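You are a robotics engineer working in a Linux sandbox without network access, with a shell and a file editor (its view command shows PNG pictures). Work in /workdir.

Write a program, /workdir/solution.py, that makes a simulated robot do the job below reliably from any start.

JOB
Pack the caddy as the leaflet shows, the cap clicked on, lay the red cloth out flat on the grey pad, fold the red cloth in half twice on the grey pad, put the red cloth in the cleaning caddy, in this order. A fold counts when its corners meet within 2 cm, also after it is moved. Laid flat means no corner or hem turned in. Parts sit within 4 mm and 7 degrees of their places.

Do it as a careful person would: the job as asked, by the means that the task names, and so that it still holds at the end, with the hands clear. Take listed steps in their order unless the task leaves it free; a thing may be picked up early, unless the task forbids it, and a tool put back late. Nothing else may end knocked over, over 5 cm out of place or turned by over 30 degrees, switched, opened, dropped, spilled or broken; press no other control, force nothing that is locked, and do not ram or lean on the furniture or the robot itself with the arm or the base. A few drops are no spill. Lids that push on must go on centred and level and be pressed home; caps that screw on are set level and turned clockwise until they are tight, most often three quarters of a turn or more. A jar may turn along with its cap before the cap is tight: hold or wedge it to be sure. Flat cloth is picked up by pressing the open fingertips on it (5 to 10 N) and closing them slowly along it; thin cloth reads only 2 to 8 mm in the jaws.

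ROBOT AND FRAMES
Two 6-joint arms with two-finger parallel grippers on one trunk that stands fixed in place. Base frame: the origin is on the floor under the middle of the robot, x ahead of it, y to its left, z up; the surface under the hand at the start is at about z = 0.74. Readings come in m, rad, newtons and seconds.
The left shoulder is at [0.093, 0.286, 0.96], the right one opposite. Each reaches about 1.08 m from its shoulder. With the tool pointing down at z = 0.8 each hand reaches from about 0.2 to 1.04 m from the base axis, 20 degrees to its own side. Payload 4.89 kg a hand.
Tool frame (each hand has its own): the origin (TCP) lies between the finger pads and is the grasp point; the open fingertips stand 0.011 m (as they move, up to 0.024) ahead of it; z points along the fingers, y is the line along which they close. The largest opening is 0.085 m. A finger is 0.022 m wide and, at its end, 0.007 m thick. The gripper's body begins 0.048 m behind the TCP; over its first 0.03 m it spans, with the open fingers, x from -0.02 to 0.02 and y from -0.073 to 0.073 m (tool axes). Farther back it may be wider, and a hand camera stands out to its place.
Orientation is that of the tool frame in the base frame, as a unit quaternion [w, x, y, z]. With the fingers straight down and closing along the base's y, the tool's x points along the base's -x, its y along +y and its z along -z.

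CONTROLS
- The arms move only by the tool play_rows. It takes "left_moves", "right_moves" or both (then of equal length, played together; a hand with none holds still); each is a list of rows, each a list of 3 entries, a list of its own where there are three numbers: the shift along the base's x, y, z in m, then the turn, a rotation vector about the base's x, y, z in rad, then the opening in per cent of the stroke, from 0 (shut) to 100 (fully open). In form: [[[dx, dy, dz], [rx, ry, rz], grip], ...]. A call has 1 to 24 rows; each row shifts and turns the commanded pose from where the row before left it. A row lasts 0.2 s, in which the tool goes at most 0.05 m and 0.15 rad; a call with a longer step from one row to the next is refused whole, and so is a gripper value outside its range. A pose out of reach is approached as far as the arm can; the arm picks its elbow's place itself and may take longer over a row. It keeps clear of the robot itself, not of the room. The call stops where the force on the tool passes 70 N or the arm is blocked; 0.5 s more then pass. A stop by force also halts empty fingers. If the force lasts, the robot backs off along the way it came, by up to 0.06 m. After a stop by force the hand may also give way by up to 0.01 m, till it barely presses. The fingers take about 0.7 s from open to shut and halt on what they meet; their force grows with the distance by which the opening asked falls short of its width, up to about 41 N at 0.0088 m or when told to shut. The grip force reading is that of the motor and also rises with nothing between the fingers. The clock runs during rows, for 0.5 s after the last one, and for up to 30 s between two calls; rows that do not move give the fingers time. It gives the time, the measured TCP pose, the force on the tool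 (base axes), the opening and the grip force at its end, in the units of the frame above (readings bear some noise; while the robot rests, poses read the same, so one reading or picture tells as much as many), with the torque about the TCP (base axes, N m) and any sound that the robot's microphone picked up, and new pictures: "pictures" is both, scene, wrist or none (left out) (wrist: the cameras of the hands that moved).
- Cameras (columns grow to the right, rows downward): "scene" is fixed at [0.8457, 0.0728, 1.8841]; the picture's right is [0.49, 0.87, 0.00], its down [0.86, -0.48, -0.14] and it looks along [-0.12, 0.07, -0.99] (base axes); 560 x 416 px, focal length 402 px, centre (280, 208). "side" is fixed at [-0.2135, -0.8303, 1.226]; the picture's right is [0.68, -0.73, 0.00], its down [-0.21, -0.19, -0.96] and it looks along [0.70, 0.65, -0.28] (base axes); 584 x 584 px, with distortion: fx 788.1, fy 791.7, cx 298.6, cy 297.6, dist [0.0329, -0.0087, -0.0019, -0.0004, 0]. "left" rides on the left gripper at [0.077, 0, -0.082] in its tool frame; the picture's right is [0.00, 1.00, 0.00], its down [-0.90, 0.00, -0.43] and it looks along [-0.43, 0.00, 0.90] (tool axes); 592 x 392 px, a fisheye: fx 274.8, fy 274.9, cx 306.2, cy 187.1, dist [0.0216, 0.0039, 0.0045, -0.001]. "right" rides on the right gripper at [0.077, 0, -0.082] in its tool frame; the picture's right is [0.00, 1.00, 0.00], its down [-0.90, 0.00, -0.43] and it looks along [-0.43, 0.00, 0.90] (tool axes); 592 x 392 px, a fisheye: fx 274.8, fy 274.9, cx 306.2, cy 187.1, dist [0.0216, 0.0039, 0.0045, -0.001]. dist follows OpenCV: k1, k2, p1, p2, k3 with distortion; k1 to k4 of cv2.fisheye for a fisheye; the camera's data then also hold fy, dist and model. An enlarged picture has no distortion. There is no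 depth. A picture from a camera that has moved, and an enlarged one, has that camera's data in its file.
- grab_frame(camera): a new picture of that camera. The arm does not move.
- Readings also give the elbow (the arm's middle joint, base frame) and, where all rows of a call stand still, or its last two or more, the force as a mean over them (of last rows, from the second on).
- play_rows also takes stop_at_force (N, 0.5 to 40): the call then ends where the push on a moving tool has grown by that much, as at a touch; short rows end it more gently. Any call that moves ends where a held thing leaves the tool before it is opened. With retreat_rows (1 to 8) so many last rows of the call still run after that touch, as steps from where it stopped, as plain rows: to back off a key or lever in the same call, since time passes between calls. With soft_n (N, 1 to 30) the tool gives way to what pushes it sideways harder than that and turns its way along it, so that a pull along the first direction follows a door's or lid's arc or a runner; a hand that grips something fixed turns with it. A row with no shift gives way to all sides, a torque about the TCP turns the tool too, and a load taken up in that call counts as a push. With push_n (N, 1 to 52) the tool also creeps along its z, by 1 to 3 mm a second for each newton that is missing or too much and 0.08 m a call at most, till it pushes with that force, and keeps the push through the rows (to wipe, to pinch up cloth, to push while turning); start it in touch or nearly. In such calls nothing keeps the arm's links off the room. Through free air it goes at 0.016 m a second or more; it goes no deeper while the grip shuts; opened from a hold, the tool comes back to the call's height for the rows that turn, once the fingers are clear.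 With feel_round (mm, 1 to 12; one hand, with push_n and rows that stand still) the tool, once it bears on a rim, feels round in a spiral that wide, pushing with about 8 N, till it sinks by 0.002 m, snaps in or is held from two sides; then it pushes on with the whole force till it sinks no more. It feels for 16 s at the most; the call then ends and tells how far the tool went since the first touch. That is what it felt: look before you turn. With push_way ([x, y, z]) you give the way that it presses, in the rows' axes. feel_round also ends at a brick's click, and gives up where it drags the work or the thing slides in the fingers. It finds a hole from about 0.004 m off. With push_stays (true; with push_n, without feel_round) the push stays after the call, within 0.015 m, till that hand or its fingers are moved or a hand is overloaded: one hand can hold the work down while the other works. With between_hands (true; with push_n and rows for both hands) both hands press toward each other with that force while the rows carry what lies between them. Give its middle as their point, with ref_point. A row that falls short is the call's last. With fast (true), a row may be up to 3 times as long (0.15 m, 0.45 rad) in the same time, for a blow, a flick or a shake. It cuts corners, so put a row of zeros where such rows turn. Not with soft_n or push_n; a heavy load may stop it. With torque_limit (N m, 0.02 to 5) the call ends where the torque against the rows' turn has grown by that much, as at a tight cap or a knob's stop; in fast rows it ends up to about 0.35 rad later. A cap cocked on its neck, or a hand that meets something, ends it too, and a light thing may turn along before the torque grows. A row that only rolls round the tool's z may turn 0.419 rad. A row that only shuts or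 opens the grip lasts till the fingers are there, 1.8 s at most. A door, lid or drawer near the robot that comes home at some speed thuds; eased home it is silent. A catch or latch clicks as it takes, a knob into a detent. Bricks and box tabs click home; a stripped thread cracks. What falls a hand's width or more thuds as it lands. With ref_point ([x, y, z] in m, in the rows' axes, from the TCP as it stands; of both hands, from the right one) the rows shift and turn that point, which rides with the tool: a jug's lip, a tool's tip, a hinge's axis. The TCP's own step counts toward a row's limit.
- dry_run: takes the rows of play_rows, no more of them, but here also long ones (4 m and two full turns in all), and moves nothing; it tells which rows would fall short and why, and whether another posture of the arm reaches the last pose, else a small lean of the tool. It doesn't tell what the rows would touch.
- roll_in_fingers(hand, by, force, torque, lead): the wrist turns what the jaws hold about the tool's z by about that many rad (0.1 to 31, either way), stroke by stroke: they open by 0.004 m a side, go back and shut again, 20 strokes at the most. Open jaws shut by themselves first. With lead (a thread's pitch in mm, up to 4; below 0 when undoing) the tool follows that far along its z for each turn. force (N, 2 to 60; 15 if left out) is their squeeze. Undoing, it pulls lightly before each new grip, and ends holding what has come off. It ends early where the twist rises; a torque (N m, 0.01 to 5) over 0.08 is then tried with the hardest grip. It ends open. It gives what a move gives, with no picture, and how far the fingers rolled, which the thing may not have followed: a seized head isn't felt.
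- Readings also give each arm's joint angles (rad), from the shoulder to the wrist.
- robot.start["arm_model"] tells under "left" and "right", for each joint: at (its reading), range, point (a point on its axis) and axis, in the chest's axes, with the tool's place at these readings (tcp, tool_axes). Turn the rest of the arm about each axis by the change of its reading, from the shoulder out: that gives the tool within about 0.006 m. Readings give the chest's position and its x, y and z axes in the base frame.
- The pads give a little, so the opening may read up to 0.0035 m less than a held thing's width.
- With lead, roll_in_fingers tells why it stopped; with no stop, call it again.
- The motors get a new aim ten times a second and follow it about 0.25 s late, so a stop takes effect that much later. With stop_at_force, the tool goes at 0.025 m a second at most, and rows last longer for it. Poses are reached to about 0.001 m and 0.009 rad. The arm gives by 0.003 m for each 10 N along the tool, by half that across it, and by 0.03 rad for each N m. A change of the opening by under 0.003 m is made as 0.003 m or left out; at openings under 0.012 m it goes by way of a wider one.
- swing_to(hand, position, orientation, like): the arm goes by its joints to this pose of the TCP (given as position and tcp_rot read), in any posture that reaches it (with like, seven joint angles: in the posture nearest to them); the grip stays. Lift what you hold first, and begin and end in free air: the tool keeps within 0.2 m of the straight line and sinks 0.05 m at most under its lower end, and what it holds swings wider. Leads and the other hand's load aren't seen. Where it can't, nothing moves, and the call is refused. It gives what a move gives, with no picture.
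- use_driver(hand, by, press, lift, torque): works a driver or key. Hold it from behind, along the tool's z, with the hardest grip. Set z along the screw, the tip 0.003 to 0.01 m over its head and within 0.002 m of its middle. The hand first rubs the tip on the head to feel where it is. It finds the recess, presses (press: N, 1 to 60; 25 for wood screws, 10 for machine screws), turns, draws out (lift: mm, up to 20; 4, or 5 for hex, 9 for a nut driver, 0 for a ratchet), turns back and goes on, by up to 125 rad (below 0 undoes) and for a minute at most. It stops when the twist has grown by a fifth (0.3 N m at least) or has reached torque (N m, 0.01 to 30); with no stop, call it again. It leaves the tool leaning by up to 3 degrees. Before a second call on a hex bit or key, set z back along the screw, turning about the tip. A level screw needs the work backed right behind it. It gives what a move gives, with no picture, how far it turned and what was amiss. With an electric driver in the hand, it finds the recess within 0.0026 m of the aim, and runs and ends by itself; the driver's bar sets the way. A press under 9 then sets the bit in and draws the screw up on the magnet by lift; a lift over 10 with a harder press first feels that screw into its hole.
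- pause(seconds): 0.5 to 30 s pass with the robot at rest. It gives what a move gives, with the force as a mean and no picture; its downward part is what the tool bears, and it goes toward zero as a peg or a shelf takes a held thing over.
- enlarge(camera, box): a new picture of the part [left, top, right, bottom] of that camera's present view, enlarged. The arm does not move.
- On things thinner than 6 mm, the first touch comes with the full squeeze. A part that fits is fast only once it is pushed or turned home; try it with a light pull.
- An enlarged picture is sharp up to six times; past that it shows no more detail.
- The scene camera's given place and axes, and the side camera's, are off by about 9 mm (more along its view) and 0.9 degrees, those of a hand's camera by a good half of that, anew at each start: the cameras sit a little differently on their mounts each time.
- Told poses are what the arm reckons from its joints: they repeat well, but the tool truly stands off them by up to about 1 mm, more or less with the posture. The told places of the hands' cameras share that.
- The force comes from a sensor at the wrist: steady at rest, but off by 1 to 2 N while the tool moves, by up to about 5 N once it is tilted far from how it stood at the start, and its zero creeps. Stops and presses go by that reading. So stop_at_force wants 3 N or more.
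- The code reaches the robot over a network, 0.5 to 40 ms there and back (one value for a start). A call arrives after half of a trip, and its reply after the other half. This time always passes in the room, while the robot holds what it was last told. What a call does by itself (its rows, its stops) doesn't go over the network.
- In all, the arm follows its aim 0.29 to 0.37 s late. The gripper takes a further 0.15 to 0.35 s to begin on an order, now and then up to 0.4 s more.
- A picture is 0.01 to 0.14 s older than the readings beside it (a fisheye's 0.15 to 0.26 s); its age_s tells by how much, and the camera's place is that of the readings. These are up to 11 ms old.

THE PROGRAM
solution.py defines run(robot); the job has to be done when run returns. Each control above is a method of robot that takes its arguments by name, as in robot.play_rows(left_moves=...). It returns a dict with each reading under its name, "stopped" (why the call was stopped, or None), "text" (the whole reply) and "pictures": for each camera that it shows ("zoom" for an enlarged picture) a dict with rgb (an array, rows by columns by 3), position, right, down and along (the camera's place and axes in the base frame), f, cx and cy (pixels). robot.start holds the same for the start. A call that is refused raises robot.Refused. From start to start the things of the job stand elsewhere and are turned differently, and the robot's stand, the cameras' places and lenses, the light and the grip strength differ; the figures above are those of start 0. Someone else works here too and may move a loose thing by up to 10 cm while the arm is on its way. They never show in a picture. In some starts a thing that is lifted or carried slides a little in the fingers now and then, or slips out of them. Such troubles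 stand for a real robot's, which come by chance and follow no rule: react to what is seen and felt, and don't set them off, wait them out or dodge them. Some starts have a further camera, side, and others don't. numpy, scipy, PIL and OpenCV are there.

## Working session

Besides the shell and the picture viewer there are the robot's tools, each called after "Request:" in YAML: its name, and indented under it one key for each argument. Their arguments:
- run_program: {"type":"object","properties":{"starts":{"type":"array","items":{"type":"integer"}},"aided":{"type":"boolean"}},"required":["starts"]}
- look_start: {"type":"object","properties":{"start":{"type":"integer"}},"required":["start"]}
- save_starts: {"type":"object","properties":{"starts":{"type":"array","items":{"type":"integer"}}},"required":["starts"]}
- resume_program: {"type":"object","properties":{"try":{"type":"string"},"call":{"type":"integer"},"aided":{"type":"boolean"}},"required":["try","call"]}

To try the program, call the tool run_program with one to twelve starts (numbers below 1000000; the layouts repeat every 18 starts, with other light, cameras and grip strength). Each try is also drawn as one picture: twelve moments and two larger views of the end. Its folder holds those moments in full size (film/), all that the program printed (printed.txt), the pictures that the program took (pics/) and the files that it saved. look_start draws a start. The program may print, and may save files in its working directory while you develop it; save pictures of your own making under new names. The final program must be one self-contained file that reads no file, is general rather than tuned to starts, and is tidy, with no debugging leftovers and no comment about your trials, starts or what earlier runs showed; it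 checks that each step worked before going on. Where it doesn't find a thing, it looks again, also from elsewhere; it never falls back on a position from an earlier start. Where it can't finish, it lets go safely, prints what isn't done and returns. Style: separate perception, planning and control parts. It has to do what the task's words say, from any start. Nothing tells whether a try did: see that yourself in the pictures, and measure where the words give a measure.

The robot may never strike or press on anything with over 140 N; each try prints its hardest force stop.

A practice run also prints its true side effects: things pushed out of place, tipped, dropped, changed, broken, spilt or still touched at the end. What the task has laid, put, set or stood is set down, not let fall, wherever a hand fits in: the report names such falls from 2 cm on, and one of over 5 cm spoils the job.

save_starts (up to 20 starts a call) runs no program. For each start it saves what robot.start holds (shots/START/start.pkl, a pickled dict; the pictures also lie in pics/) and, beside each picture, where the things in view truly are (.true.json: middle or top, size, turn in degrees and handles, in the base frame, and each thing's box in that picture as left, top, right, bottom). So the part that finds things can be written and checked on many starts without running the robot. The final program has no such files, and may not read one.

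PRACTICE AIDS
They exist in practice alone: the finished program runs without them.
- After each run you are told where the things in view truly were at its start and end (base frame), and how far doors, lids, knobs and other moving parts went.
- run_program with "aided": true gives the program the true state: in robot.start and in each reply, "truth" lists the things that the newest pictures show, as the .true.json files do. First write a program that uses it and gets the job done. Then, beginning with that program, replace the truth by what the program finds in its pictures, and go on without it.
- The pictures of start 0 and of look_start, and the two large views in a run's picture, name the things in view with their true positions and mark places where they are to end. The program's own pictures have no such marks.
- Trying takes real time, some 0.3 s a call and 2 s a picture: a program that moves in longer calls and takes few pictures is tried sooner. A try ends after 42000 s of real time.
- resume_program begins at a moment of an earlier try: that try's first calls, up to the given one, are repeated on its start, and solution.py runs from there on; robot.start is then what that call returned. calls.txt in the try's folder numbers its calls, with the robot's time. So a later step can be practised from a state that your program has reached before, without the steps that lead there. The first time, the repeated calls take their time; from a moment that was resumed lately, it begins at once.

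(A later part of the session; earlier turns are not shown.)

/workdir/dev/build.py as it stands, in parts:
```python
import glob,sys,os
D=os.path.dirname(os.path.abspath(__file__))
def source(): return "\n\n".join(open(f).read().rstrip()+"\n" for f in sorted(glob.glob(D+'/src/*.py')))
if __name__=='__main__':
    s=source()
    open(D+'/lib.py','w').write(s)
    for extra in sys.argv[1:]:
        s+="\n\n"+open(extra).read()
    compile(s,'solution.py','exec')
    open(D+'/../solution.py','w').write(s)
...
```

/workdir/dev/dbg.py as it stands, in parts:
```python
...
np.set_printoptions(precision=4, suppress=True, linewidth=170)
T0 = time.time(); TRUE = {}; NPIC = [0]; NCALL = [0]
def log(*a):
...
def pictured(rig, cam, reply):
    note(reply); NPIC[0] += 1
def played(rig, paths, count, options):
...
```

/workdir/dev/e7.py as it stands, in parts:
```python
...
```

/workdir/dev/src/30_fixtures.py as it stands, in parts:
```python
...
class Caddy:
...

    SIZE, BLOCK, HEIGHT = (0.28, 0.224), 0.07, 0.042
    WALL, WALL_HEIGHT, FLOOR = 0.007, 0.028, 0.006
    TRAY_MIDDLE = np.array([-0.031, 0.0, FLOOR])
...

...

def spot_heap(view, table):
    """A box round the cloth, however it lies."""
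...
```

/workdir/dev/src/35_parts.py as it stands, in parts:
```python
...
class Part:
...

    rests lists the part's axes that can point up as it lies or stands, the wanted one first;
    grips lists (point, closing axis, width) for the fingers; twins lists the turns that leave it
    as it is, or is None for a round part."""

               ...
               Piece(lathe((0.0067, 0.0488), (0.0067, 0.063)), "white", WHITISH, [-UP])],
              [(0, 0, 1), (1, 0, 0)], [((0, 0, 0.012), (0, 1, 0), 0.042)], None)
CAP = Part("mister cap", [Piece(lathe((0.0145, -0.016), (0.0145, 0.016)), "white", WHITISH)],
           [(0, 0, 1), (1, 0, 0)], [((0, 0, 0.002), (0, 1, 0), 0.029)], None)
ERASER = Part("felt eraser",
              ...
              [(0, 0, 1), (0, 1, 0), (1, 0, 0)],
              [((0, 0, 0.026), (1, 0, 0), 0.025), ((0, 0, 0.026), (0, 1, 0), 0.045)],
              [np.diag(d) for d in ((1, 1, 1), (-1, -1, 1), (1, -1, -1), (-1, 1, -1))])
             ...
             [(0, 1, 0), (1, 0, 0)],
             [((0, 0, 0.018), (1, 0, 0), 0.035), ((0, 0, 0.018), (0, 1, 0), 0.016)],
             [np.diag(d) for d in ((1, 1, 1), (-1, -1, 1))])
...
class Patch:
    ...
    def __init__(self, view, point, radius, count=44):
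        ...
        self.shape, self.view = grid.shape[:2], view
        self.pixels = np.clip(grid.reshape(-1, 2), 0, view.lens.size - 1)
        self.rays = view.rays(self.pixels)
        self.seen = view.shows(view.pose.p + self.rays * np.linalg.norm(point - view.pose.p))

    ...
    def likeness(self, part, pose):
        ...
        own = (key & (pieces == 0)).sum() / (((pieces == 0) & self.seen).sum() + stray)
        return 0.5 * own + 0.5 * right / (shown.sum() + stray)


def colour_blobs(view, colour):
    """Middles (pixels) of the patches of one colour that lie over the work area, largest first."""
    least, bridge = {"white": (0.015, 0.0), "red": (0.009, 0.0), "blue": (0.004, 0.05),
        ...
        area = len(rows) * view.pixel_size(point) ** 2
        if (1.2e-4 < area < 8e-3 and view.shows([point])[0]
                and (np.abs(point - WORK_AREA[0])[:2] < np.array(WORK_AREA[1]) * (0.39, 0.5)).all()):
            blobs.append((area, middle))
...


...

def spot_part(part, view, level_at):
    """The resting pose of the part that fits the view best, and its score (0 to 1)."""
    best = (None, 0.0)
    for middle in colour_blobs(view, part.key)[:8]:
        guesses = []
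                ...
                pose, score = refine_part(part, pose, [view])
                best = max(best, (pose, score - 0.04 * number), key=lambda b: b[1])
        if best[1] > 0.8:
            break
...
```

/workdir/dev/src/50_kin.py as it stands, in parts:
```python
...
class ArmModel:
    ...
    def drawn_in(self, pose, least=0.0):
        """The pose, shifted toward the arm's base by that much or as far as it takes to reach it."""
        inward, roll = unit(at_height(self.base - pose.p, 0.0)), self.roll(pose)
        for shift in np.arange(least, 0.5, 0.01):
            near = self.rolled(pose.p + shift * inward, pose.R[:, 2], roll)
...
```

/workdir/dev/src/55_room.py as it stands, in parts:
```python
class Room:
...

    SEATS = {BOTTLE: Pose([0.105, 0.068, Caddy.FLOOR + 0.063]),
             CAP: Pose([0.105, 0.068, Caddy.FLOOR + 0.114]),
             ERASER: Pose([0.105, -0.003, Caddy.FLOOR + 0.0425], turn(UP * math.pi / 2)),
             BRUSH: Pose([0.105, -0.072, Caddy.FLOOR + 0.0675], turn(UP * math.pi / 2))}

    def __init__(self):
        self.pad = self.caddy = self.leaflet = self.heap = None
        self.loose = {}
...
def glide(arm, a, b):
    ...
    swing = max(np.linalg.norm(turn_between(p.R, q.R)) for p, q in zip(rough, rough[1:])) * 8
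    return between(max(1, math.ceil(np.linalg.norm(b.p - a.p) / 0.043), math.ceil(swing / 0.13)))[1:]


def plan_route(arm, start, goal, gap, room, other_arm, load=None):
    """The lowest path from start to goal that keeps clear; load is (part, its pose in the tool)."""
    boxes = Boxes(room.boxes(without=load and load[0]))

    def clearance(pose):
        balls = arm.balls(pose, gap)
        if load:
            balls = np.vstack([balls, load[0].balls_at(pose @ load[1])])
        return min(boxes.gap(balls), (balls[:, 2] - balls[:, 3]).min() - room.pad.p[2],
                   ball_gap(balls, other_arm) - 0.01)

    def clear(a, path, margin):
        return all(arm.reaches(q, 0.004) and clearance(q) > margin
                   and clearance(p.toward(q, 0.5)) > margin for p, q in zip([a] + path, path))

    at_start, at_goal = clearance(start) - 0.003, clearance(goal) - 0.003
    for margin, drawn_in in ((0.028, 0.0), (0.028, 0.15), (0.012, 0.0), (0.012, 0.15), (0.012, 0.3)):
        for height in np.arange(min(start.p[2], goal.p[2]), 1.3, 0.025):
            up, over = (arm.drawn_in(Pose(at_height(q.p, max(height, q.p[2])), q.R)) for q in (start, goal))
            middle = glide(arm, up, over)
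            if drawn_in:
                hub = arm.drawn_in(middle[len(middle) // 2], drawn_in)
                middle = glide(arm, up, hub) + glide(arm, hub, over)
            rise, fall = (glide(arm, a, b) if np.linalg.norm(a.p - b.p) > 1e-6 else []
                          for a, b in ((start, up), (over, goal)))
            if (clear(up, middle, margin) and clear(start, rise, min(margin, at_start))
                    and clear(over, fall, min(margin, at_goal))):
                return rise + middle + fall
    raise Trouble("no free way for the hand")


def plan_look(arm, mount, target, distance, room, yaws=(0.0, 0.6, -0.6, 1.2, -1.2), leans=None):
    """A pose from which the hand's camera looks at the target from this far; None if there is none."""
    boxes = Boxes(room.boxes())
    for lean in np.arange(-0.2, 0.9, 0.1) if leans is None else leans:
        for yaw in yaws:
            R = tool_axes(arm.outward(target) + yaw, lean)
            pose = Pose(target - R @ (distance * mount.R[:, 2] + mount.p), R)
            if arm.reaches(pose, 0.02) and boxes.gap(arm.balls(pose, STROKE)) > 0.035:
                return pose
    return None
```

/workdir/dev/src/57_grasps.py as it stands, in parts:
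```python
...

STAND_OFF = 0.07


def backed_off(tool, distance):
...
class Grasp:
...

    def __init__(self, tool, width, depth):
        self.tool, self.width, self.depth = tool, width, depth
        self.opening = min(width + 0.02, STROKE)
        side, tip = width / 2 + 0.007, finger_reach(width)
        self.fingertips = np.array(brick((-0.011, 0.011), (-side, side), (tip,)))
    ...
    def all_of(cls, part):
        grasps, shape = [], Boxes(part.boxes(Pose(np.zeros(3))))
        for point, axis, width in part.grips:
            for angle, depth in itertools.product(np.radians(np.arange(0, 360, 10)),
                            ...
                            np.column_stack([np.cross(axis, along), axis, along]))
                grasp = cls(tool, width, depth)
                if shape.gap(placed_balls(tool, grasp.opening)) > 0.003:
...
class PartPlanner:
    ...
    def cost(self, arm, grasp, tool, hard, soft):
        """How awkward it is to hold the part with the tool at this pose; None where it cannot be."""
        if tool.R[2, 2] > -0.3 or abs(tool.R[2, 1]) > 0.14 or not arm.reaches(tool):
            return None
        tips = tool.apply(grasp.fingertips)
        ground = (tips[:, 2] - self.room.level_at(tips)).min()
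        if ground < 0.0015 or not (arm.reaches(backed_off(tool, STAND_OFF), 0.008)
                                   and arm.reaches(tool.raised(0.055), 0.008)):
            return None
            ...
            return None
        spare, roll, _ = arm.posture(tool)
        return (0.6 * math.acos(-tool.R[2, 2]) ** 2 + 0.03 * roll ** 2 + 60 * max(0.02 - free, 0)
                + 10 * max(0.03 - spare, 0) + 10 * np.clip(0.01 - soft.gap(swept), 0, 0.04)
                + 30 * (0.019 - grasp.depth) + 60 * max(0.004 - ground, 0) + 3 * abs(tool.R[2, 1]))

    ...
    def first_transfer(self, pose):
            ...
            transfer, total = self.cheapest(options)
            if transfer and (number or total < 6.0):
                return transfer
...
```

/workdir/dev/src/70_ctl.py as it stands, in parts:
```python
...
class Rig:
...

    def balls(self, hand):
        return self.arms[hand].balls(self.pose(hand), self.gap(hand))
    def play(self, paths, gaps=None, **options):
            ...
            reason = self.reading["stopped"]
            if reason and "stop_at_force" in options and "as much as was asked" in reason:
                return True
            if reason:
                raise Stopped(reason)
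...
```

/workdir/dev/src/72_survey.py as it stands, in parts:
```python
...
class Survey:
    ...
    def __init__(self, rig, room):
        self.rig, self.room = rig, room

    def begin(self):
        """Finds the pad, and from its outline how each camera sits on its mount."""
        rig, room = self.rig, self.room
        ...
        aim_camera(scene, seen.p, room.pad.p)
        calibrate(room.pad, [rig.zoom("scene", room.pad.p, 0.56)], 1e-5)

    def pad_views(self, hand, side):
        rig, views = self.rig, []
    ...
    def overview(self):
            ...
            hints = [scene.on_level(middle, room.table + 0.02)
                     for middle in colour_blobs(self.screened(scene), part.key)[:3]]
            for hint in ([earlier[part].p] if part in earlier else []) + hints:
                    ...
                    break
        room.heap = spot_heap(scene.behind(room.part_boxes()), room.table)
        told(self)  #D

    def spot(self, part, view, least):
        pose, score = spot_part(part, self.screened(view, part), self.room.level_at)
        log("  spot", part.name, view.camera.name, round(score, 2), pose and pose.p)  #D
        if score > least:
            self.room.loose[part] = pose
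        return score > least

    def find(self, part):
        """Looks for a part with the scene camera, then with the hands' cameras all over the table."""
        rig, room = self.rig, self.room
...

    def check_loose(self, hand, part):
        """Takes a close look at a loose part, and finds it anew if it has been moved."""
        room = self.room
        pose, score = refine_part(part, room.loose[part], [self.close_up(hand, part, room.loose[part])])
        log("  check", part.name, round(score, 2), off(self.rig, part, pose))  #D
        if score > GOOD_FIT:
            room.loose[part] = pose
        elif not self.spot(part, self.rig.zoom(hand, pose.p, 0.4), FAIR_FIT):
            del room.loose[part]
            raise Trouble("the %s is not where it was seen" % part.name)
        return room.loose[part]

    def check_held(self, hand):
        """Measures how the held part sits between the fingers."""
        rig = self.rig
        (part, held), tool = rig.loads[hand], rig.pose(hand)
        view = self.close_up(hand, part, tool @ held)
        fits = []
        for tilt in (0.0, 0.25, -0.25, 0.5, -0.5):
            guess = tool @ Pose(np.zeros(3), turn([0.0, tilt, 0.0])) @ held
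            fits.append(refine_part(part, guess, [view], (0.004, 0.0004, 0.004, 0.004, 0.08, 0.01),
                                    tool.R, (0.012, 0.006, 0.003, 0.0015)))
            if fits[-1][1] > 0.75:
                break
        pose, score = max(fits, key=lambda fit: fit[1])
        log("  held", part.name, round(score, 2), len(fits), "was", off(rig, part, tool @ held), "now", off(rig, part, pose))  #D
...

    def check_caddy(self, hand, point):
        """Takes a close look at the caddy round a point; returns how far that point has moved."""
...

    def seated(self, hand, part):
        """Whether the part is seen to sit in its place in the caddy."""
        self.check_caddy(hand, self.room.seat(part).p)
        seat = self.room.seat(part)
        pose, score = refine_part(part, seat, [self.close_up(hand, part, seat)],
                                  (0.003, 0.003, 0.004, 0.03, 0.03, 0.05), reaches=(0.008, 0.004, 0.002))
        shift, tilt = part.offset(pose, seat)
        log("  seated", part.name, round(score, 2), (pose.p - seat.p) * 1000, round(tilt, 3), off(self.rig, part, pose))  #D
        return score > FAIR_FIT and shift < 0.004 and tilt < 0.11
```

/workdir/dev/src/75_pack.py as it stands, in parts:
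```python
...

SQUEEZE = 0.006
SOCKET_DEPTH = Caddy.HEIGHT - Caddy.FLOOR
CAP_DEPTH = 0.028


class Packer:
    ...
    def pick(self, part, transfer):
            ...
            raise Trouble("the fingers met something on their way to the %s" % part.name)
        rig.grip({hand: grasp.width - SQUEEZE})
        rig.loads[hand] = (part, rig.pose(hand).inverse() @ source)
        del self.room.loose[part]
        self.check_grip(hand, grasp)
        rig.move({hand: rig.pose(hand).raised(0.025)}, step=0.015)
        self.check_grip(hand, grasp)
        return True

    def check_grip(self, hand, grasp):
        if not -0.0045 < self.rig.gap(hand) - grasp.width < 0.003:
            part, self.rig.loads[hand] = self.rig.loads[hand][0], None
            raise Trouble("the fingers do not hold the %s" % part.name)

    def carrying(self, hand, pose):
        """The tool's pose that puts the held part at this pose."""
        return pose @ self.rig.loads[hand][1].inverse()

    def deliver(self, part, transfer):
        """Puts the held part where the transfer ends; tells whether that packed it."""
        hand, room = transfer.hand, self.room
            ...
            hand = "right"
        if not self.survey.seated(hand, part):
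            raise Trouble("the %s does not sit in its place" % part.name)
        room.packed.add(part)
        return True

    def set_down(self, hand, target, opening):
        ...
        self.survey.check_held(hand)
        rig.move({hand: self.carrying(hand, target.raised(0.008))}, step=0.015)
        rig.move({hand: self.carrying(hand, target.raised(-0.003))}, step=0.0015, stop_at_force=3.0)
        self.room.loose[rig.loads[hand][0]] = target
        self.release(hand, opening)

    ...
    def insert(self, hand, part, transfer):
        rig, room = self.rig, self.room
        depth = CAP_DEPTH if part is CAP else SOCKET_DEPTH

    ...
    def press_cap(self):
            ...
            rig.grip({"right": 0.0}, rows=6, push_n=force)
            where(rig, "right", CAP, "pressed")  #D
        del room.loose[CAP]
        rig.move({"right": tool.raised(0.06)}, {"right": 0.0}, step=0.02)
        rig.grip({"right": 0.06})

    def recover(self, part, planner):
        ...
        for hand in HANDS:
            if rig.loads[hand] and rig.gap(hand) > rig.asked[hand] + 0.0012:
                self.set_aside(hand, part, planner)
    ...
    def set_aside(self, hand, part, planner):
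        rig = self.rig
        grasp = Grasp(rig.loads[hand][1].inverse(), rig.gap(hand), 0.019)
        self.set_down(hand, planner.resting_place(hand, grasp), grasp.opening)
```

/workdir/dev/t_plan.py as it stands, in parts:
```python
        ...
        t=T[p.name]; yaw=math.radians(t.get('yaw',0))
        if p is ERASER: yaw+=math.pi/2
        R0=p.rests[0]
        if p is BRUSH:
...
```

```bash
cd /workdir/dev; cat > ed.py <<'E'
def sub(f,a,b):
    f='/workdir/dev/src/'+f if '/' not in f else f
    s=open(f).read(); assert s.count(a)==1,(f,a,s.count(a)); open(f,'w').write(s.replace(a,b))
def between(f,a,b,new):
    f='/workdir/dev/src/'+f if '/' not in f else f
    s=open(f).read(); i=s.index(a); j=s.index(b,i+1) if b else len(s); open(f,'w').write(s[:i]+new+s[j:])
E
python3 - <<'E'
from ed import *
sub('55_room.py','''    SEATS = {BOTTLE: Pose([0.105, 0.068, Caddy.FLOOR + 0.063]),
             CAP: Pose([0.105, 0.068, Caddy.FLOOR + 0.114]),
             ERASER: Pose([0.105, -0.003, Caddy.FLOOR + 0.0425], turn(UP * math.pi / 2)),
             BRUSH: Pose([0.105, -0.072, Caddy.FLOOR + 0.0675], turn(UP * math.pi / 2))}''',
'''    SEATS = {part: Pose(socket + UP * (middle - Caddy.SOCKET_DEPTH), turn(UP * math.pi / 2))
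             for part, socket, middle in ((BOTTLE, Caddy.ROUND_SOCKET, 0.063),
                                          (CAP, Caddy.ROUND_SOCKET, 0.116),
                                          (ERASER, Caddy.WIDE_SOCKET, 0.0425),
                                          (BRUSH, Caddy.SMALL_SOCKET, 0.0675))}''')
sub('30_fixtures.py','WALL, WALL_HEIGHT, FLOOR = 0.007, 0.028, 0.006','WALL, WALL_HEIGHT, FLOOR, SOCKET_DEPTH = 0.007, 0.028, 0.006, 0.034')
between('55_room.py','def plan_route','def plan_look','''def plan_route(arm, start, goal, gap, room, other_arm, load=None):
    """A path from start to goal that keeps clear and low; load is (part, its pose in the tool)."""
    boxes = Boxes(room.boxes(without=load and load[0]))

    def clearance(pose):
        balls = arm.balls(pose, gap)
        if load:
            balls = np.vstack([balls, load[0].balls_at(pose @ load[1])])
        return min(boxes.gap(balls), (balls[:, 2] - balls[:, 3]).min() - room.pad.p[2],
                   ball_gap(balls, other_arm) - 0.01)

    def lifted(pose, height):
        return arm.drawn_in(Pose(at_height(pose.p, height), pose.R))

    def least_height(pose, margin):
        return next((z for z in np.arange(pose.p[2], 1.3, 0.015)
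                     if clearance(lifted(pose, z)) > margin), np.inf)

    def route(track, margin):
        """The track, raised over what is in its way."""
        needs = [min(margin, at_start + 0.25 * np.linalg.norm(q.p - start.p),
                     at_goal + 0.25 * np.linalg.norm(q.p - goal.p)) for q in track]
        heights = np.array([least_height(q, need) for q, need in zip(track, needs)])
        if not np.isfinite(heights).all():
            return None
        bumps = np.where(heights > [q.p[2] for q in track], heights, 0.0)
        apart = np.abs(np.subtract.outer(*[np.arange(len(track))] * 2))
        heights = np.maximum(heights, (bumps - 0.025 * np.maximum(apart - 1, 0)).max(1))
        path = [start] + [lifted(q, z) for q, z in zip(track, heights)] + [goal]
        needs = [at_start] + needs + [at_goal]
        for a, b, need in zip(path, path[1:], np.minimum(needs, needs[1:])):
            if not arm.reaches(b, 0.003) or clearance(a.toward(b, 0.5)) < min(need, 0.012) - 0.002:
                return None
        return [b for a, b in zip(path, path[1:])
                if np.linalg.norm(b.p - a.p) + np.abs(b.R - a.R).max() > 1e-4] or [goal]

    at_start, at_goal = clearance(start) - 0.002, clearance(goal) - 0.002
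    direct = [start] + glide(arm, start, goal)
    hubs = [arm.drawn_in(direct[len(direct) // 2], inward) for inward in (0.12, 0.25)]
    tracks = [direct] + [[start] + glide(arm, start, hub) + glide(arm, hub, goal) for hub in hubs]
    for margin in (0.028, 0.012):
        routes = []
        for track in tracks:
            routes += filter(None, [route(track, margin)])
            if routes and not load:
                break
        if routes:
            return min(routes, key=lambda r: sum(q.p[2] - room.table for q in r))
    raise Trouble("no free way for the hand")


''')
sub('55_room.py','/ 0.043), math.ceil(swing / 0.13)))[1:]','/ 0.038), math.ceil(swing / 0.125)))[1:]')
sub('50_kin.py','''        inward, roll = unit(at_height(self.base - pose.p, 0.0)), self.roll(pose)
''','''        spare, roll, _ = self.posture(pose)
        if spare > 0.006 and not least:
            return pose
        inward = unit(at_height(self.base - pose.p, 0.0))
''')
# squeeze per grip
sub('35_parts.py','[((0, 0, 0.012), (0, 1, 0), 0.042)]','[((0, 0, 0.012), (0, 1, 0), 0.042, 0.008)]')
sub('35_parts.py','[((0, 0, 0.002), (0, 1, 0), 0.029)]','[((0, 0, 0.002), (0, 1, 0), 0.029, 0.006)]')
sub('35_parts.py','[((0, 0, 0.026), (1, 0, 0), 0.025), ((0, 0, 0.026), (0, 1, 0), 0.045)]','[((0, 0, 0.026), (1, 0, 0), 0.025, 0.014), ((0, 0, 0.026), (0, 1, 0), 0.045, 0.02)]')
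sub('35_parts.py','[((0, 0, 0.018), (1, 0, 0), 0.035), ((0, 0, 0.018), (0, 1, 0), 0.016)]','[((0, 0, 0.018), (1, 0, 0), 0.035, 0.008), ((0, 0, 0.018), (0, 1, 0), 0.016, 0.008)]')
sub('35_parts.py','''    grips lists (point, closing axis, width) for the fingers; twins lists the turns that leave it
    as it is, or is None for a round part."""''','''    grips lists (point, closing axis, width, squeeze) for the fingers; twins lists the turns that
    leave it as it is, or is None for a round part."""''')
sub('57_grasps.py','''    def __init__(self, tool, width, depth):
        self.tool, self.width, self.depth = tool, width, depth
        self.opening = min(width + 0.02, STROKE)
''','''    def __init__(self, tool, width, squeeze, depth):
        self.tool, self.width, self.depth = tool, width, depth
        self.opening, self.closing = min(width + 0.02, STROKE), width - squeeze
''')
sub('57_grasps.py','for point, axis, width in part.grips','for point, axis, width, squeeze in part.grips')
sub('57_grasps.py','cls(tool, width, depth)','cls(tool, width, squeeze, depth)')
sub('57_grasps.py','''        return (0.6 * math.acos(-tool.R[2, 2]) ** 2 + 0.03 * roll ** 2 + 60 * max(0.02 - free, 0)
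                + 10 * max(0.03 - spare, 0) + 10 * np.clip(0.01 - soft.gap(swept), 0, 0.04)
''','''        slant = math.acos(-tool.R[2] @ CAMERA_AXIS)
        return (0.5 * math.acos(-tool.R[2, 2]) ** 2 + 0.25 * slant ** 2 + 0.03 * roll ** 2
                + 60 * max(0.02 - free, 0) + 30 * max(0.035 - spare, 0)
                + 10 * np.clip(0.01 - soft.gap(swept), 0, 0.04)
''')
sub('57_grasps.py','STAND_OFF = 0.07\n','STAND_OFF = 0.07\nCAMERA_AXIS = unit([-0.43, 0.0, 0.9])\n')
sub('57_grasps.py','if transfer and (number or total < 6.0):','if transfer and (number or total < 4.5):')
sub('35_parts.py','''        return 0.5 * own + 0.5 * right / (shown.sum() + stray)''','''        in_view = min(1.0, 3.0 * shown.sum() / (pieces >= 0).sum())
        return in_view * (0.5 * own + 0.5 * right / (shown.sum() + stray))''')
sub('35_parts.py','''        self.pixels = np.clip(grid.reshape(-1, 2), 0, view.lens.size - 1)
        self.rays = view.rays(self.pixels)
''','''        self.pixels = np.clip(grid.reshape(-1, 2), 0, view.lens.size - 1)
        self.rays = view.rays(grid.reshape(-1, 2))
''')
# table outline
between('30_fixtures.py','def spot_heap',None,'''def spot_table(view, table):
    """The outline of the green table, as far as the view shows it."""
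    plan = Plan(at_height(WORK_AREA[0], table), WORK_AREA[1], 0.005)
    green = Colours(plan.picture(view)).green & plan.seen(view)
    green = cv2.morphologyEx(green.astype(np.uint8), cv2.MORPH_OPEN, np.ones((5, 5)))
    labels, _ = ndimage.label(green)
    large = np.flatnonzero(np.bincount(labels.ravel()) * plan.step ** 2 > 0.02)
    return ConvexHull(plan.points[np.isin(labels, large) & (labels > 0)][:, :2]).equations


def within(outline, points, margin=0.0):
    return (np.asarray(points)[..., :2] @ outline[:, :2].T + outline[:, 2] < margin).all(-1)


def spot_heap(view, table, outline):
    """A box round the cloth, however it lies."""
    plan = Plan(at_height(WORK_AREA[0], table + 0.015), WORK_AREA[1], 0.005)
    pink = Colours(plan.picture(view)).pink & plan.seen(view) & within(outline, plan.points)
    labels, _ = ndimage.label(cv2.morphologyEx(pink.astype(np.uint8), cv2.MORPH_CLOSE, np.ones((5, 5))))
    sizes = np.bincount(labels.ravel(), minlength=2)[1:]
    if sizes.max() * plan.step ** 2 < 0.005:
        return None
    cells = np.argwhere(labels == 1 + sizes.argmax())[:, ::-1].astype(np.float32)
    middle, size, angle = cv2.minAreaRect(cells)
    return Box(Pose(at_height(plan.point(middle), table + 0.03), turn(UP * math.radians(angle))),
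               np.append(np.array(size) * plan.step, 0.06))
''')
sub('55_room.py','self.pad = self.caddy = self.leaflet = self.heap = None','self.pad = self.caddy = self.leaflet = self.heap = self.outline = None')
sub('35_parts.py','def colour_blobs(view, colour):\n    """Middles (pixels) of the patches of one colour that lie over the work area, largest first."""','def colour_blobs(view, colour, outline):\n    """Middles (pixels) of the patches of one colour that lie over the table, largest first."""')
sub('35_parts.py','''        if (1.2e-4 < area < 8e-3 and view.shows([point])[0]
                and (np.abs(point - WORK_AREA[0])[:2] < np.array(WORK_AREA[1]) * (0.39, 0.5)).all()):''','''        if 1.2e-4 < area < 8e-3 and view.shows([point])[0] and within(outline, point, 0.02):''')
sub('35_parts.py','def spot_part(part, view, level_at):','def spot_part(part, view, outline, level_at):')
sub('35_parts.py','colour_blobs(view, part.key)[:8]','colour_blobs(view, part.key, outline)[:8]')
sub('35_parts.py','''                best = max(best, (pose, score - 0.04 * number), key=lambda b: b[1])
''','''                if within(outline, pose.p):
                    best = max(best, (pose, score - 0.04 * number), key=lambda b: b[1])
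''')
sub('72_survey.py','''        calibrate(room.pad, [rig.zoom("scene", room.pad.p, 0.56)], 1e-5)
''','''        calibrate(room.pad, [rig.zoom("scene", room.pad.p, 0.56)], 1e-5)
        room.outline = spot_table(scene, room.table)
''')
sub('72_survey.py','colour_blobs(self.screened(scene), part.key)[:3]','colour_blobs(self.screened(scene), part.key, room.outline)[:3]')
sub('72_survey.py','spot_heap(scene.behind(room.part_boxes()), room.table)','spot_heap(scene.behind(room.part_boxes()), room.table, room.outline)')
sub('72_survey.py','''        self.rig, self.room = rig, room

    def begin''','''        self.rig, self.room = rig, room
        self.views = {part: [] for part in PARTS}

    def begin''')
between('72_survey.py','    def spot(self, part','    def find','''    def spot(self, part, view, least):
        view = self.screened(view, part)
        pose, score = spot_part(part, view, self.room.outline, self.room.level_at)
        log("  spot", part.name, view.camera.name, round(score, 2), pose and pose.p)  #D
        if score > least:
            self.room.loose[part], self.views[part] = pose, [view]
        return score > least

''')
between('72_survey.py','    def check_loose','    def check_caddy','''    def check_loose(self, hand, part):
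        """Takes a close look at a loose part, and finds it anew if it has been moved."""
        room = self.room
        view = self.close_up(hand, part, room.loose[part])
        pose, score = refine_part(part, room.loose[part], [view])
        log("  check", part.name, round(score, 2), off(self.rig, part, pose))  #D
        if score > GOOD_FIT:
            unmoved = np.linalg.norm(pose.p - room.loose[part].p) < 0.004
            self.views[part] = self.views[part][-2:] + [view] if unmoved else [view]
            room.loose[part] = refine_part(part, pose, self.views[part], reaches=(0.004, 0.003))[0]
            log("  joint", len(self.views[part]), off(self.rig, part, room.loose[part]))  #D
        elif not self.spot(part, self.rig.zoom(hand, pose.p, 0.4), FAIR_FIT):
            del room.loose[part]
            raise Trouble("the %s is not where it was seen" % part.name)
        return room.loose[part]

    def check_held(self, hand):
        """Measures how the held part sits between the fingers."""
        rig = self.rig
        (part, held), tool = rig.loads[hand], rig.pose(hand)
        view = self.close_up(hand, part, tool @ held)
        log("  held", part.name, NPIC[0], "prior", off(rig, part, tool @ held))  #D
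        keep("held%03d" % NPIC[0], dict(part=part.name, hand=hand, tool=(tool.p, tool.R), held=(held.p, held.R), gap=rig.gap(hand), truth=truth(part.name), pic=LASTPIC[0]))  #D

''')
between('72_survey.py','    def seated',None,'''    def seated(self, hand, part):
        """Whether the part is seen to sit in its place; if it sits there badly, it counts as loose."""
        self.check_caddy(hand, self.room.seat(part).p)
        seat = self.room.seat(part)
        pose, score = refine_part(part, seat, [self.close_up(hand, part, seat)],
                                  (0.002, 0.002, 0.004, 0.03, 0.03, 0.05), reaches=(0.008, 0.004, 0.002))
        shift, tilt = part.offset(pose, seat)
        log("  seated", part.name, round(score, 2), (pose.p - seat.p) * 1000, round(tilt, 3), off(self.rig, part, pose))  #D
        good = shift < 0.0045 and tilt < 0.11
        if score > FAIR_FIT and not good:
            self.room.loose[part], self.views[part] = pose, []
        return score > FAIR_FIT and good
''')
sub('70_ctl.py','''            if reason and "stop_at_force" in options and "as much as was asked" in reason:
                return True
''','''            if reason and ("as much as was asked" in reason
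                           or "feel_round" in options and "left the tool" not in reason):
                return True
''')
sub('70_ctl.py','''    def balls(self, hand):''','''    def squeeze(self, hand):
        return self.reading[hand + "_grip_force"]

    def heard(self, *sounds):
        return any(line.startswith("heard") and sound in line
                   for line in self.reading["text"].splitlines() for sound in sounds)

    def balls(self, hand):''')
sub('75_pack.py','''SQUEEZE = 0.006
SOCKET_DEPTH = Caddy.HEIGHT - Caddy.FLOOR
CAP_DEPTH = 0.028
''','''CAP_DEPTH = 0.026
''')
sub('75_pack.py','else SOCKET_DEPTH','else Caddy.SOCKET_DEPTH')
sub('75_pack.py','''        rig.grip({hand: grasp.width - SQUEEZE})
        rig.loads[hand] = (part, rig.pose(hand).inverse() @ source)
        del self.room.loose[part]
        self.check_grip(hand, grasp)
        rig.move({hand: rig.pose(hand).raised(0.025)}, step=0.015)
        self.check_grip(hand, grasp)
        return True

    def check_grip(self, hand, grasp):
        if not -0.0045 < self.rig.gap(hand) - grasp.width < 0.003:
''','''        del self.room.loose[part]
        rig.grip({hand: grasp.closing})
        held = rig.pose(hand).inverse() @ source
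        rig.loads[hand] = (part, grasp.tool.inverse().shifted((held.p - grasp.tool.inverse().p) * [1, 0, 1]))
        self.check_grip(hand, grasp)
        self.survey.check_held(hand)
        in_seat = np.linalg.norm(source.p - self.room.seat(part).p) < 0.03
        rig.move({hand: rig.pose(hand).raised(0.05 if in_seat else 0.025)}, step=0.015)
        self.check_grip(hand, grasp)
        return True

    def holding(self, hand):
        return self.rig.squeeze(hand) > 3.0 and self.rig.gap(hand) > self.rig.asked[hand] + 0.0008

    def check_grip(self, hand, grasp):
        if not self.holding(hand) or self.rig.gap(hand) > grasp.width + 0.003:
''')
sub('75_pack.py','''        if not self.survey.seated(hand, part):
            raise Trouble("the %s does not sit in its place" % part.name)
        room.packed.add(part)
        return True
''','''        if self.survey.seated(hand, part):
            room.packed.add(part)
        return part in room.packed
''')
sub('75_pack.py','''        self.room.loose[rig.loads[hand][0]] = target
''','''        part = rig.loads[hand][0]
        self.room.loose[part], self.survey.views[part] = target, []
''')
sub('75_pack.py','''        rig.move({hand: self.carrying(hand, target.raised(0.008))}, step=0.015)
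        rig.move({hand: self.carrying(hand, target.raised(-0.003))}, step=0.0015, stop_at_force=3.0)
''','''        if not rig.move({hand: self.carrying(hand, target.raised(0.005))}, step=0.005, stop_at_force=4.0):
            rig.move({hand: self.carrying(hand, target.raised(-0.004))}, step=0.0015, stop_at_force=3.0)
''')
sub('75_pack.py','''            where(rig, "right", CAP, "pressed")  #D
''','''            where(rig, "right", CAP, "pressed")  #D
            if rig.heard("snap", "click"):
                break
''')
sub('75_pack.py','''            if rig.loads[hand] and rig.gap(hand) > rig.asked[hand] + 0.0012:''','''            if rig.loads[hand] and self.holding(hand):''')
sub('75_pack.py','Grasp(rig.loads[hand][1].inverse(), rig.gap(hand), 0.019)','Grasp(rig.loads[hand][1].inverse(), rig.gap(hand) + 0.005, 0.0, 0.019)')
sub('/workdir/dev/dbg.py','note(reply); NPIC[0] += 1','note(reply); NPIC[0] += 1; LASTPIC[0] = next(iter(reply["pictures"].values()))')
sub('/workdir/dev/dbg.py','NCALL = [0]','LASTPIC = [0]')
sub('/workdir/dev/t_plan.py','        if p is ERASER: yaw+=math.pi/2\n','')
E
python3 build.py dbg.py e7.py; time python3 t_plan.py 0 2 3 4 5 6 7 8 | cut -c1-175
```

```text
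1812 lines
0 [0.78  0.015 0.744]Traceback (most recent call last):
  File "/workdir/dev/t_plan.py", line 30, in <module>
    try: rt=plan_route(arm,a.raised(0.03),b.raised(0.055 if final else 0.03),tr.grasp.width,room,other,(p,tr.grasp.tool.inverse())); top=max(q.p[2] for q in rt)
            ~~~~~~~~~~^^^^^^^^^^^^^^^^^^^^^^^^^^^^^^^^^^^^^^^^^^^^^^^^^^^^^^^^^^^^^^^^^^^^^^^^^^^^^^^^^^^^^^^^^^^^^^^^^^^^^^^^^^^^^
  File "/workdir/dev/lib.py", line 1121, in plan_route
    routes += filter(None, [route(track, margin)])
                            ~~~~~^^^^^^^^^^^^^^^
  File "/workdir/dev/lib.py", line 1108, in route
    for a, b, need in zip(path, path[1:], np.minimum(needs, needs[1:])):
                                          ~~~~~~~~~~^^^^^^^^^^^^^^^^^^
ValueError: operands could not be broadcast together with shapes (18,) (17,) 

real	0m2.386s
user	0m2.289s
sys	0m0.128s
```

```bash
cd /workdir/dev; sed -i 's/np.minimum(needs, needs\[1:\])/np.minimum(needs[:-1], needs[1:])/' src/55_room.py; python3 build.py dbg.py e7.py; (python3 t_plan.py 0 2 3 4 5 6 7 8 9 > /tmp/p1.txt &  python3 t_plan.py 10 11 12 13 14 15 16 17 > /tmp/p2.txt; wait); cat /tmp/p1.txt /tmp/p2.txt | sed 's/mister //; s/dusting //; s/felt //; s/  */ /g' | cut -c1-150
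```

```text
1812 lines
0 [0.78 0.015 0.744]
 bottle left cost 3.2 w 0.042 d 0.019 from [0.941 0.326 0.817] lean 50 roll -1.3 to [ 0.874 -0.226 0.825] lean 50 roll -2.9 top 0.892 n 17 1.7s 0.1s
 cap left cost 4.3 w 0.029 d 0.008 from [0.951 0.4 0.77 ] lean 40 roll -1.5 to [ 0.868 -0.22 0.878] lean 40 roll -2.9 top 0.940 n 18 1.5s 0.1s
 eraser left cost 3.3 w 0.025 d 0.019 from [1.087 0.382 0.812] lean 40 roll 0.1 to [ 0.678 -0.004 0.816] lean 40 roll 0.1 top 0.904 n 16 5.6s 0.2s
 eraser right cost 2.2 w 0.045 d 0.019 from [ 0.68 -0.005 0.815] lean 10 roll -0.6 to [ 0.875 -0.298 0.819] lean 10 roll 1.5 top 0.887 n 25 0.7s 0.2s
 brush right cost 4.7 w 0.035 d -0.001 from [0.619 0.335 0.766] lean 40 roll -2.7 to [ 0.857 -0.367 0.849] lean 50 roll -0.1 top 0.915 n 34 0.8s 0.2s
10 [0.78 0.015 0.744]
 bottle left cost 3.2 w 0.042 d 0.019 from [0.904 0.383 0.817] lean 50 roll -1.2 to [ 0.874 -0.226 0.825] lean 50 roll -2.9 top 0.914 n 19 1.4s 0.1s
 cap left cost 4.2 w 0.029 d 0.008 from [0.75 0.452 0.77 ] lean 40 roll -0.2 to [ 0.868 -0.22 0.878] lean 40 roll -2.9 top 0.941 n 21 2.2s 0.2s
 eraser left cost 2.4 w 0.025 d 0.019 from [1.004 0.337 0.813] lean 20 roll -3.0 to [ 0.681 -0.006 0.817] lean 20 roll 0.5 top 0.905 n 35 6.1s 0.4s
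 eraser right cost 2.2 w 0.045 d 0.019 from [ 0.68 -0.005 0.815] lean 10 roll -0.1 to [ 0.875 -0.298 0.819] lean 10 roll 1.5 top 0.887 n 21 0.7s 0.1s
 brush right cost 4.6 w 0.035 d -0.001 from [0.601 0.265 0.766] lean 40 roll -2.4 to [ 0.857 -0.367 0.849] lean 50 roll -0.1 top 0.915 n 33 0.8s 0.2s
11 [0.78 0.065 0.744]
 bottle left cost 3.0 w 0.042 d 0.019 from [0.922 0.38 0.817] lean 30 roll 2.7 to [ 0.874 -0.176 0.825] lean 30 roll -2.9 top 0.894 n 44 1.6s 0.3s
 cap left cost 4.0 w 0.029 d 0.008 from [0.949 0.461 0.771] lean 30 roll -1.5 to [ 0.87 -0.172 0.879] lean 30 roll -2.9 top 0.942 n 19 1.5s 0.1s
 eraser left cost 2.2 w 0.045 d 0.019 from [0.848 0.353 0.811] lean 10 roll 0.4 to [0.68 0.005 0.815] lean 10 roll -0.4 top 0.871 n 12 5.8s 0.1s
 eraser right cost 2.2 w 0.045 d 0.019 from [0.68 0.005 0.815] lean 10 roll 0.4 to [ 0.875 -0.248 0.819] lean 10 roll 1.6 top 0.931 n 15 0.6s 0.1s
 brush right cost 4.6 w 0.035 d -0.001 from [0.615 0.337 0.766] lean 40 roll -2.5 to [ 0.857 -0.317 0.849] lean 50 roll -0.0 top 0.915 n 31 0.5s 0.1sTraceback (most recent call last):
  File "/workdir/dev/t_plan.py", line 11, in <module>
    room.caddy=Pose(at_height(c['centre'],0.74)); room.leaflet=spot_leaflet(R.view('scene',st['pictures']['scene']),room.pad)
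                              ~^^^^^^^^^^
KeyError: 'centre'
Traceback (most recent call last):
  File "/workdir/dev/t_plan.py", line 11, in <module>
    room.caddy=Pose(at_height(c['centre'],0.74)); room.leaflet=spot_leaflet(R.view('scene',st['pictures']['scene']),room.pad)
                              ~^^^^^^^^^^
KeyError: 'centre'
```

```bash
cd /workdir/dev; python3 - <<'E'
from ed import *
sub('/workdir/dev/t_plan.py',"Pose(at_height(c['centre'],0.74))","Pose(room.pad.p+[-0.01,-0.31,-0.004])")
sub('57_grasps.py','''        spare, roll, _ = arm.posture(tool)
''','')
sub('57_grasps.py','''        if tool.R[2, 2] > -0.3 or abs(tool.R[2, 1]) > 0.14 or not arm.reaches(tool):
            return None
''','''        if tool.R[2, 2] > -0.3 or abs(tool.R[2, 1]) > 0.14 or not arm.reaches(tool):
            return None
        spare, roll, _ = arm.posture(tool)
        if abs(roll) > arm.roll_limit - 0.25:
            return None
''')
E
python3 build.py dbg.py e7.py; (python3 t_plan.py 2 3 4 5 6 7 8 9 > /tmp/p1.txt &  python3 t_plan.py 12 13 14 15 16 17 > /tmp/p2.txt; wait); cat /tmp/p1.txt /tmp/p2.txt | sed 's/mister //; s/dusting //; s/felt //; s/  */ /g' | awk '/^[0-9]/{printf "\n%s: ",$1; next} /!!!/{printf "%s |",$0; next} {for(i=1;i<=NF;i++) if($i=="top") t=$(i+1); printf "%s %s c%s top%s | ",substr($1,1,3),substr($2,1,1),$4,t}'
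```

```text
1814 lines

2: bot r c4.2 top0.892 | cap l c5.5 top0.941 | era l c2.1 top0.902 | era r c2.2 top0.887 | bru r c4.6 top0.952 | 
3: bot l c2.4 top0.938 | bot r c2.3 top0.892 | cap l c5.2 top0.941 | era l c2.1 top0.903 | era r c2.2 top0.887 | bru r c4.6 top0.956 | 
4: bot l c3.4 top0.901 | cap l c4.3 top0.939 | era l c2.1 top0.905 | era r c2.2 top0.887 | bru r c4.6 top0.915 | 
5: bot l c2.4 top0.939 | bot r c2.3 top0.892 | cap r c4.0 top0.939 | era l c2.2 top0.904 | era r c2.2 top0.887 | bru l c3.4 top0.831 | bru r c4.5 top0.957 | 
6: bot l c2.4 top0.894 | bot r c2.3 top0.892 | cap l c2.5 top0.860 | cap r c3.0 top0.934 | era l c2.2 top0.905 | era r c2.2 top0.917 | bru r c4.6 top0.915 | 
7: bot l c3.3 top0.892 | cap l c4.4 top0.938 | era l c2.2 top0.905 | era r c2.2 top0.887 | bru r c4.6 top0.915 | 
8: bot l c2.4 top0.939 | bot r c2.3 top0.892 | cap l c5.2 top0.943 | era l c2.1 top0.904 | era r c2.2 top0.887 | bru r c4.6 top0.956 | 
9: bot l c2.4 top0.939 | bot r c2.3 top0.892 | cap l c5.2 top0.944 | era r c4.4 top1.000 | bru l c3.3 top0.801 | bru r c4.4 top0.957 | 
12: bot l c2.3 top0.910 | bot r c2.3 top0.892 | cap r c4.7 top0.942 | era l c2.2 top0.887 | era r c2.2 top0.887 | bru l c3.3 top0.813 | bru r c4.4 top0.957 | 
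13: bot r c2.5 top0.893 | cap l c5.2 top0.941 | era l c2.2 top0.905 | era r c2.2 top0.887 | bru r c4.7 top0.956 | 
14: bot l c3.0 top0.894 | cap l c3.9 top0.940 | era l c2.1 top0.902 | era r c2.2 top0.931 | bru l c3.3 top0.829 | bru r c4.4 top0.912 | 
15: bot r c3.1 top0.900 | cap r c4.0 top0.940 | era l c2.1 top0.904 | era r c2.2 top0.962 | bru l c3.2 top0.801 | bru r c4.4 top0.965 | 
16: bot l c2.3 top0.939 | bot r c2.3 top0.892 | cap l c5.2 top0.944 | era r c3.9 top0.989 | bru l c3.4 top0.813 | bru r c4.4 top0.957 | 
17: bot l c2.4 top0.909 | bot r c2.4 top0.892 | cap l c3.5 top0.863 | cap r c3.1 top0.933 | era l c2.2 top0.903 | era r c2.2 top0.887 | bru l c3.1 top0.814 | bru r c4.5 top0.957 | 
```

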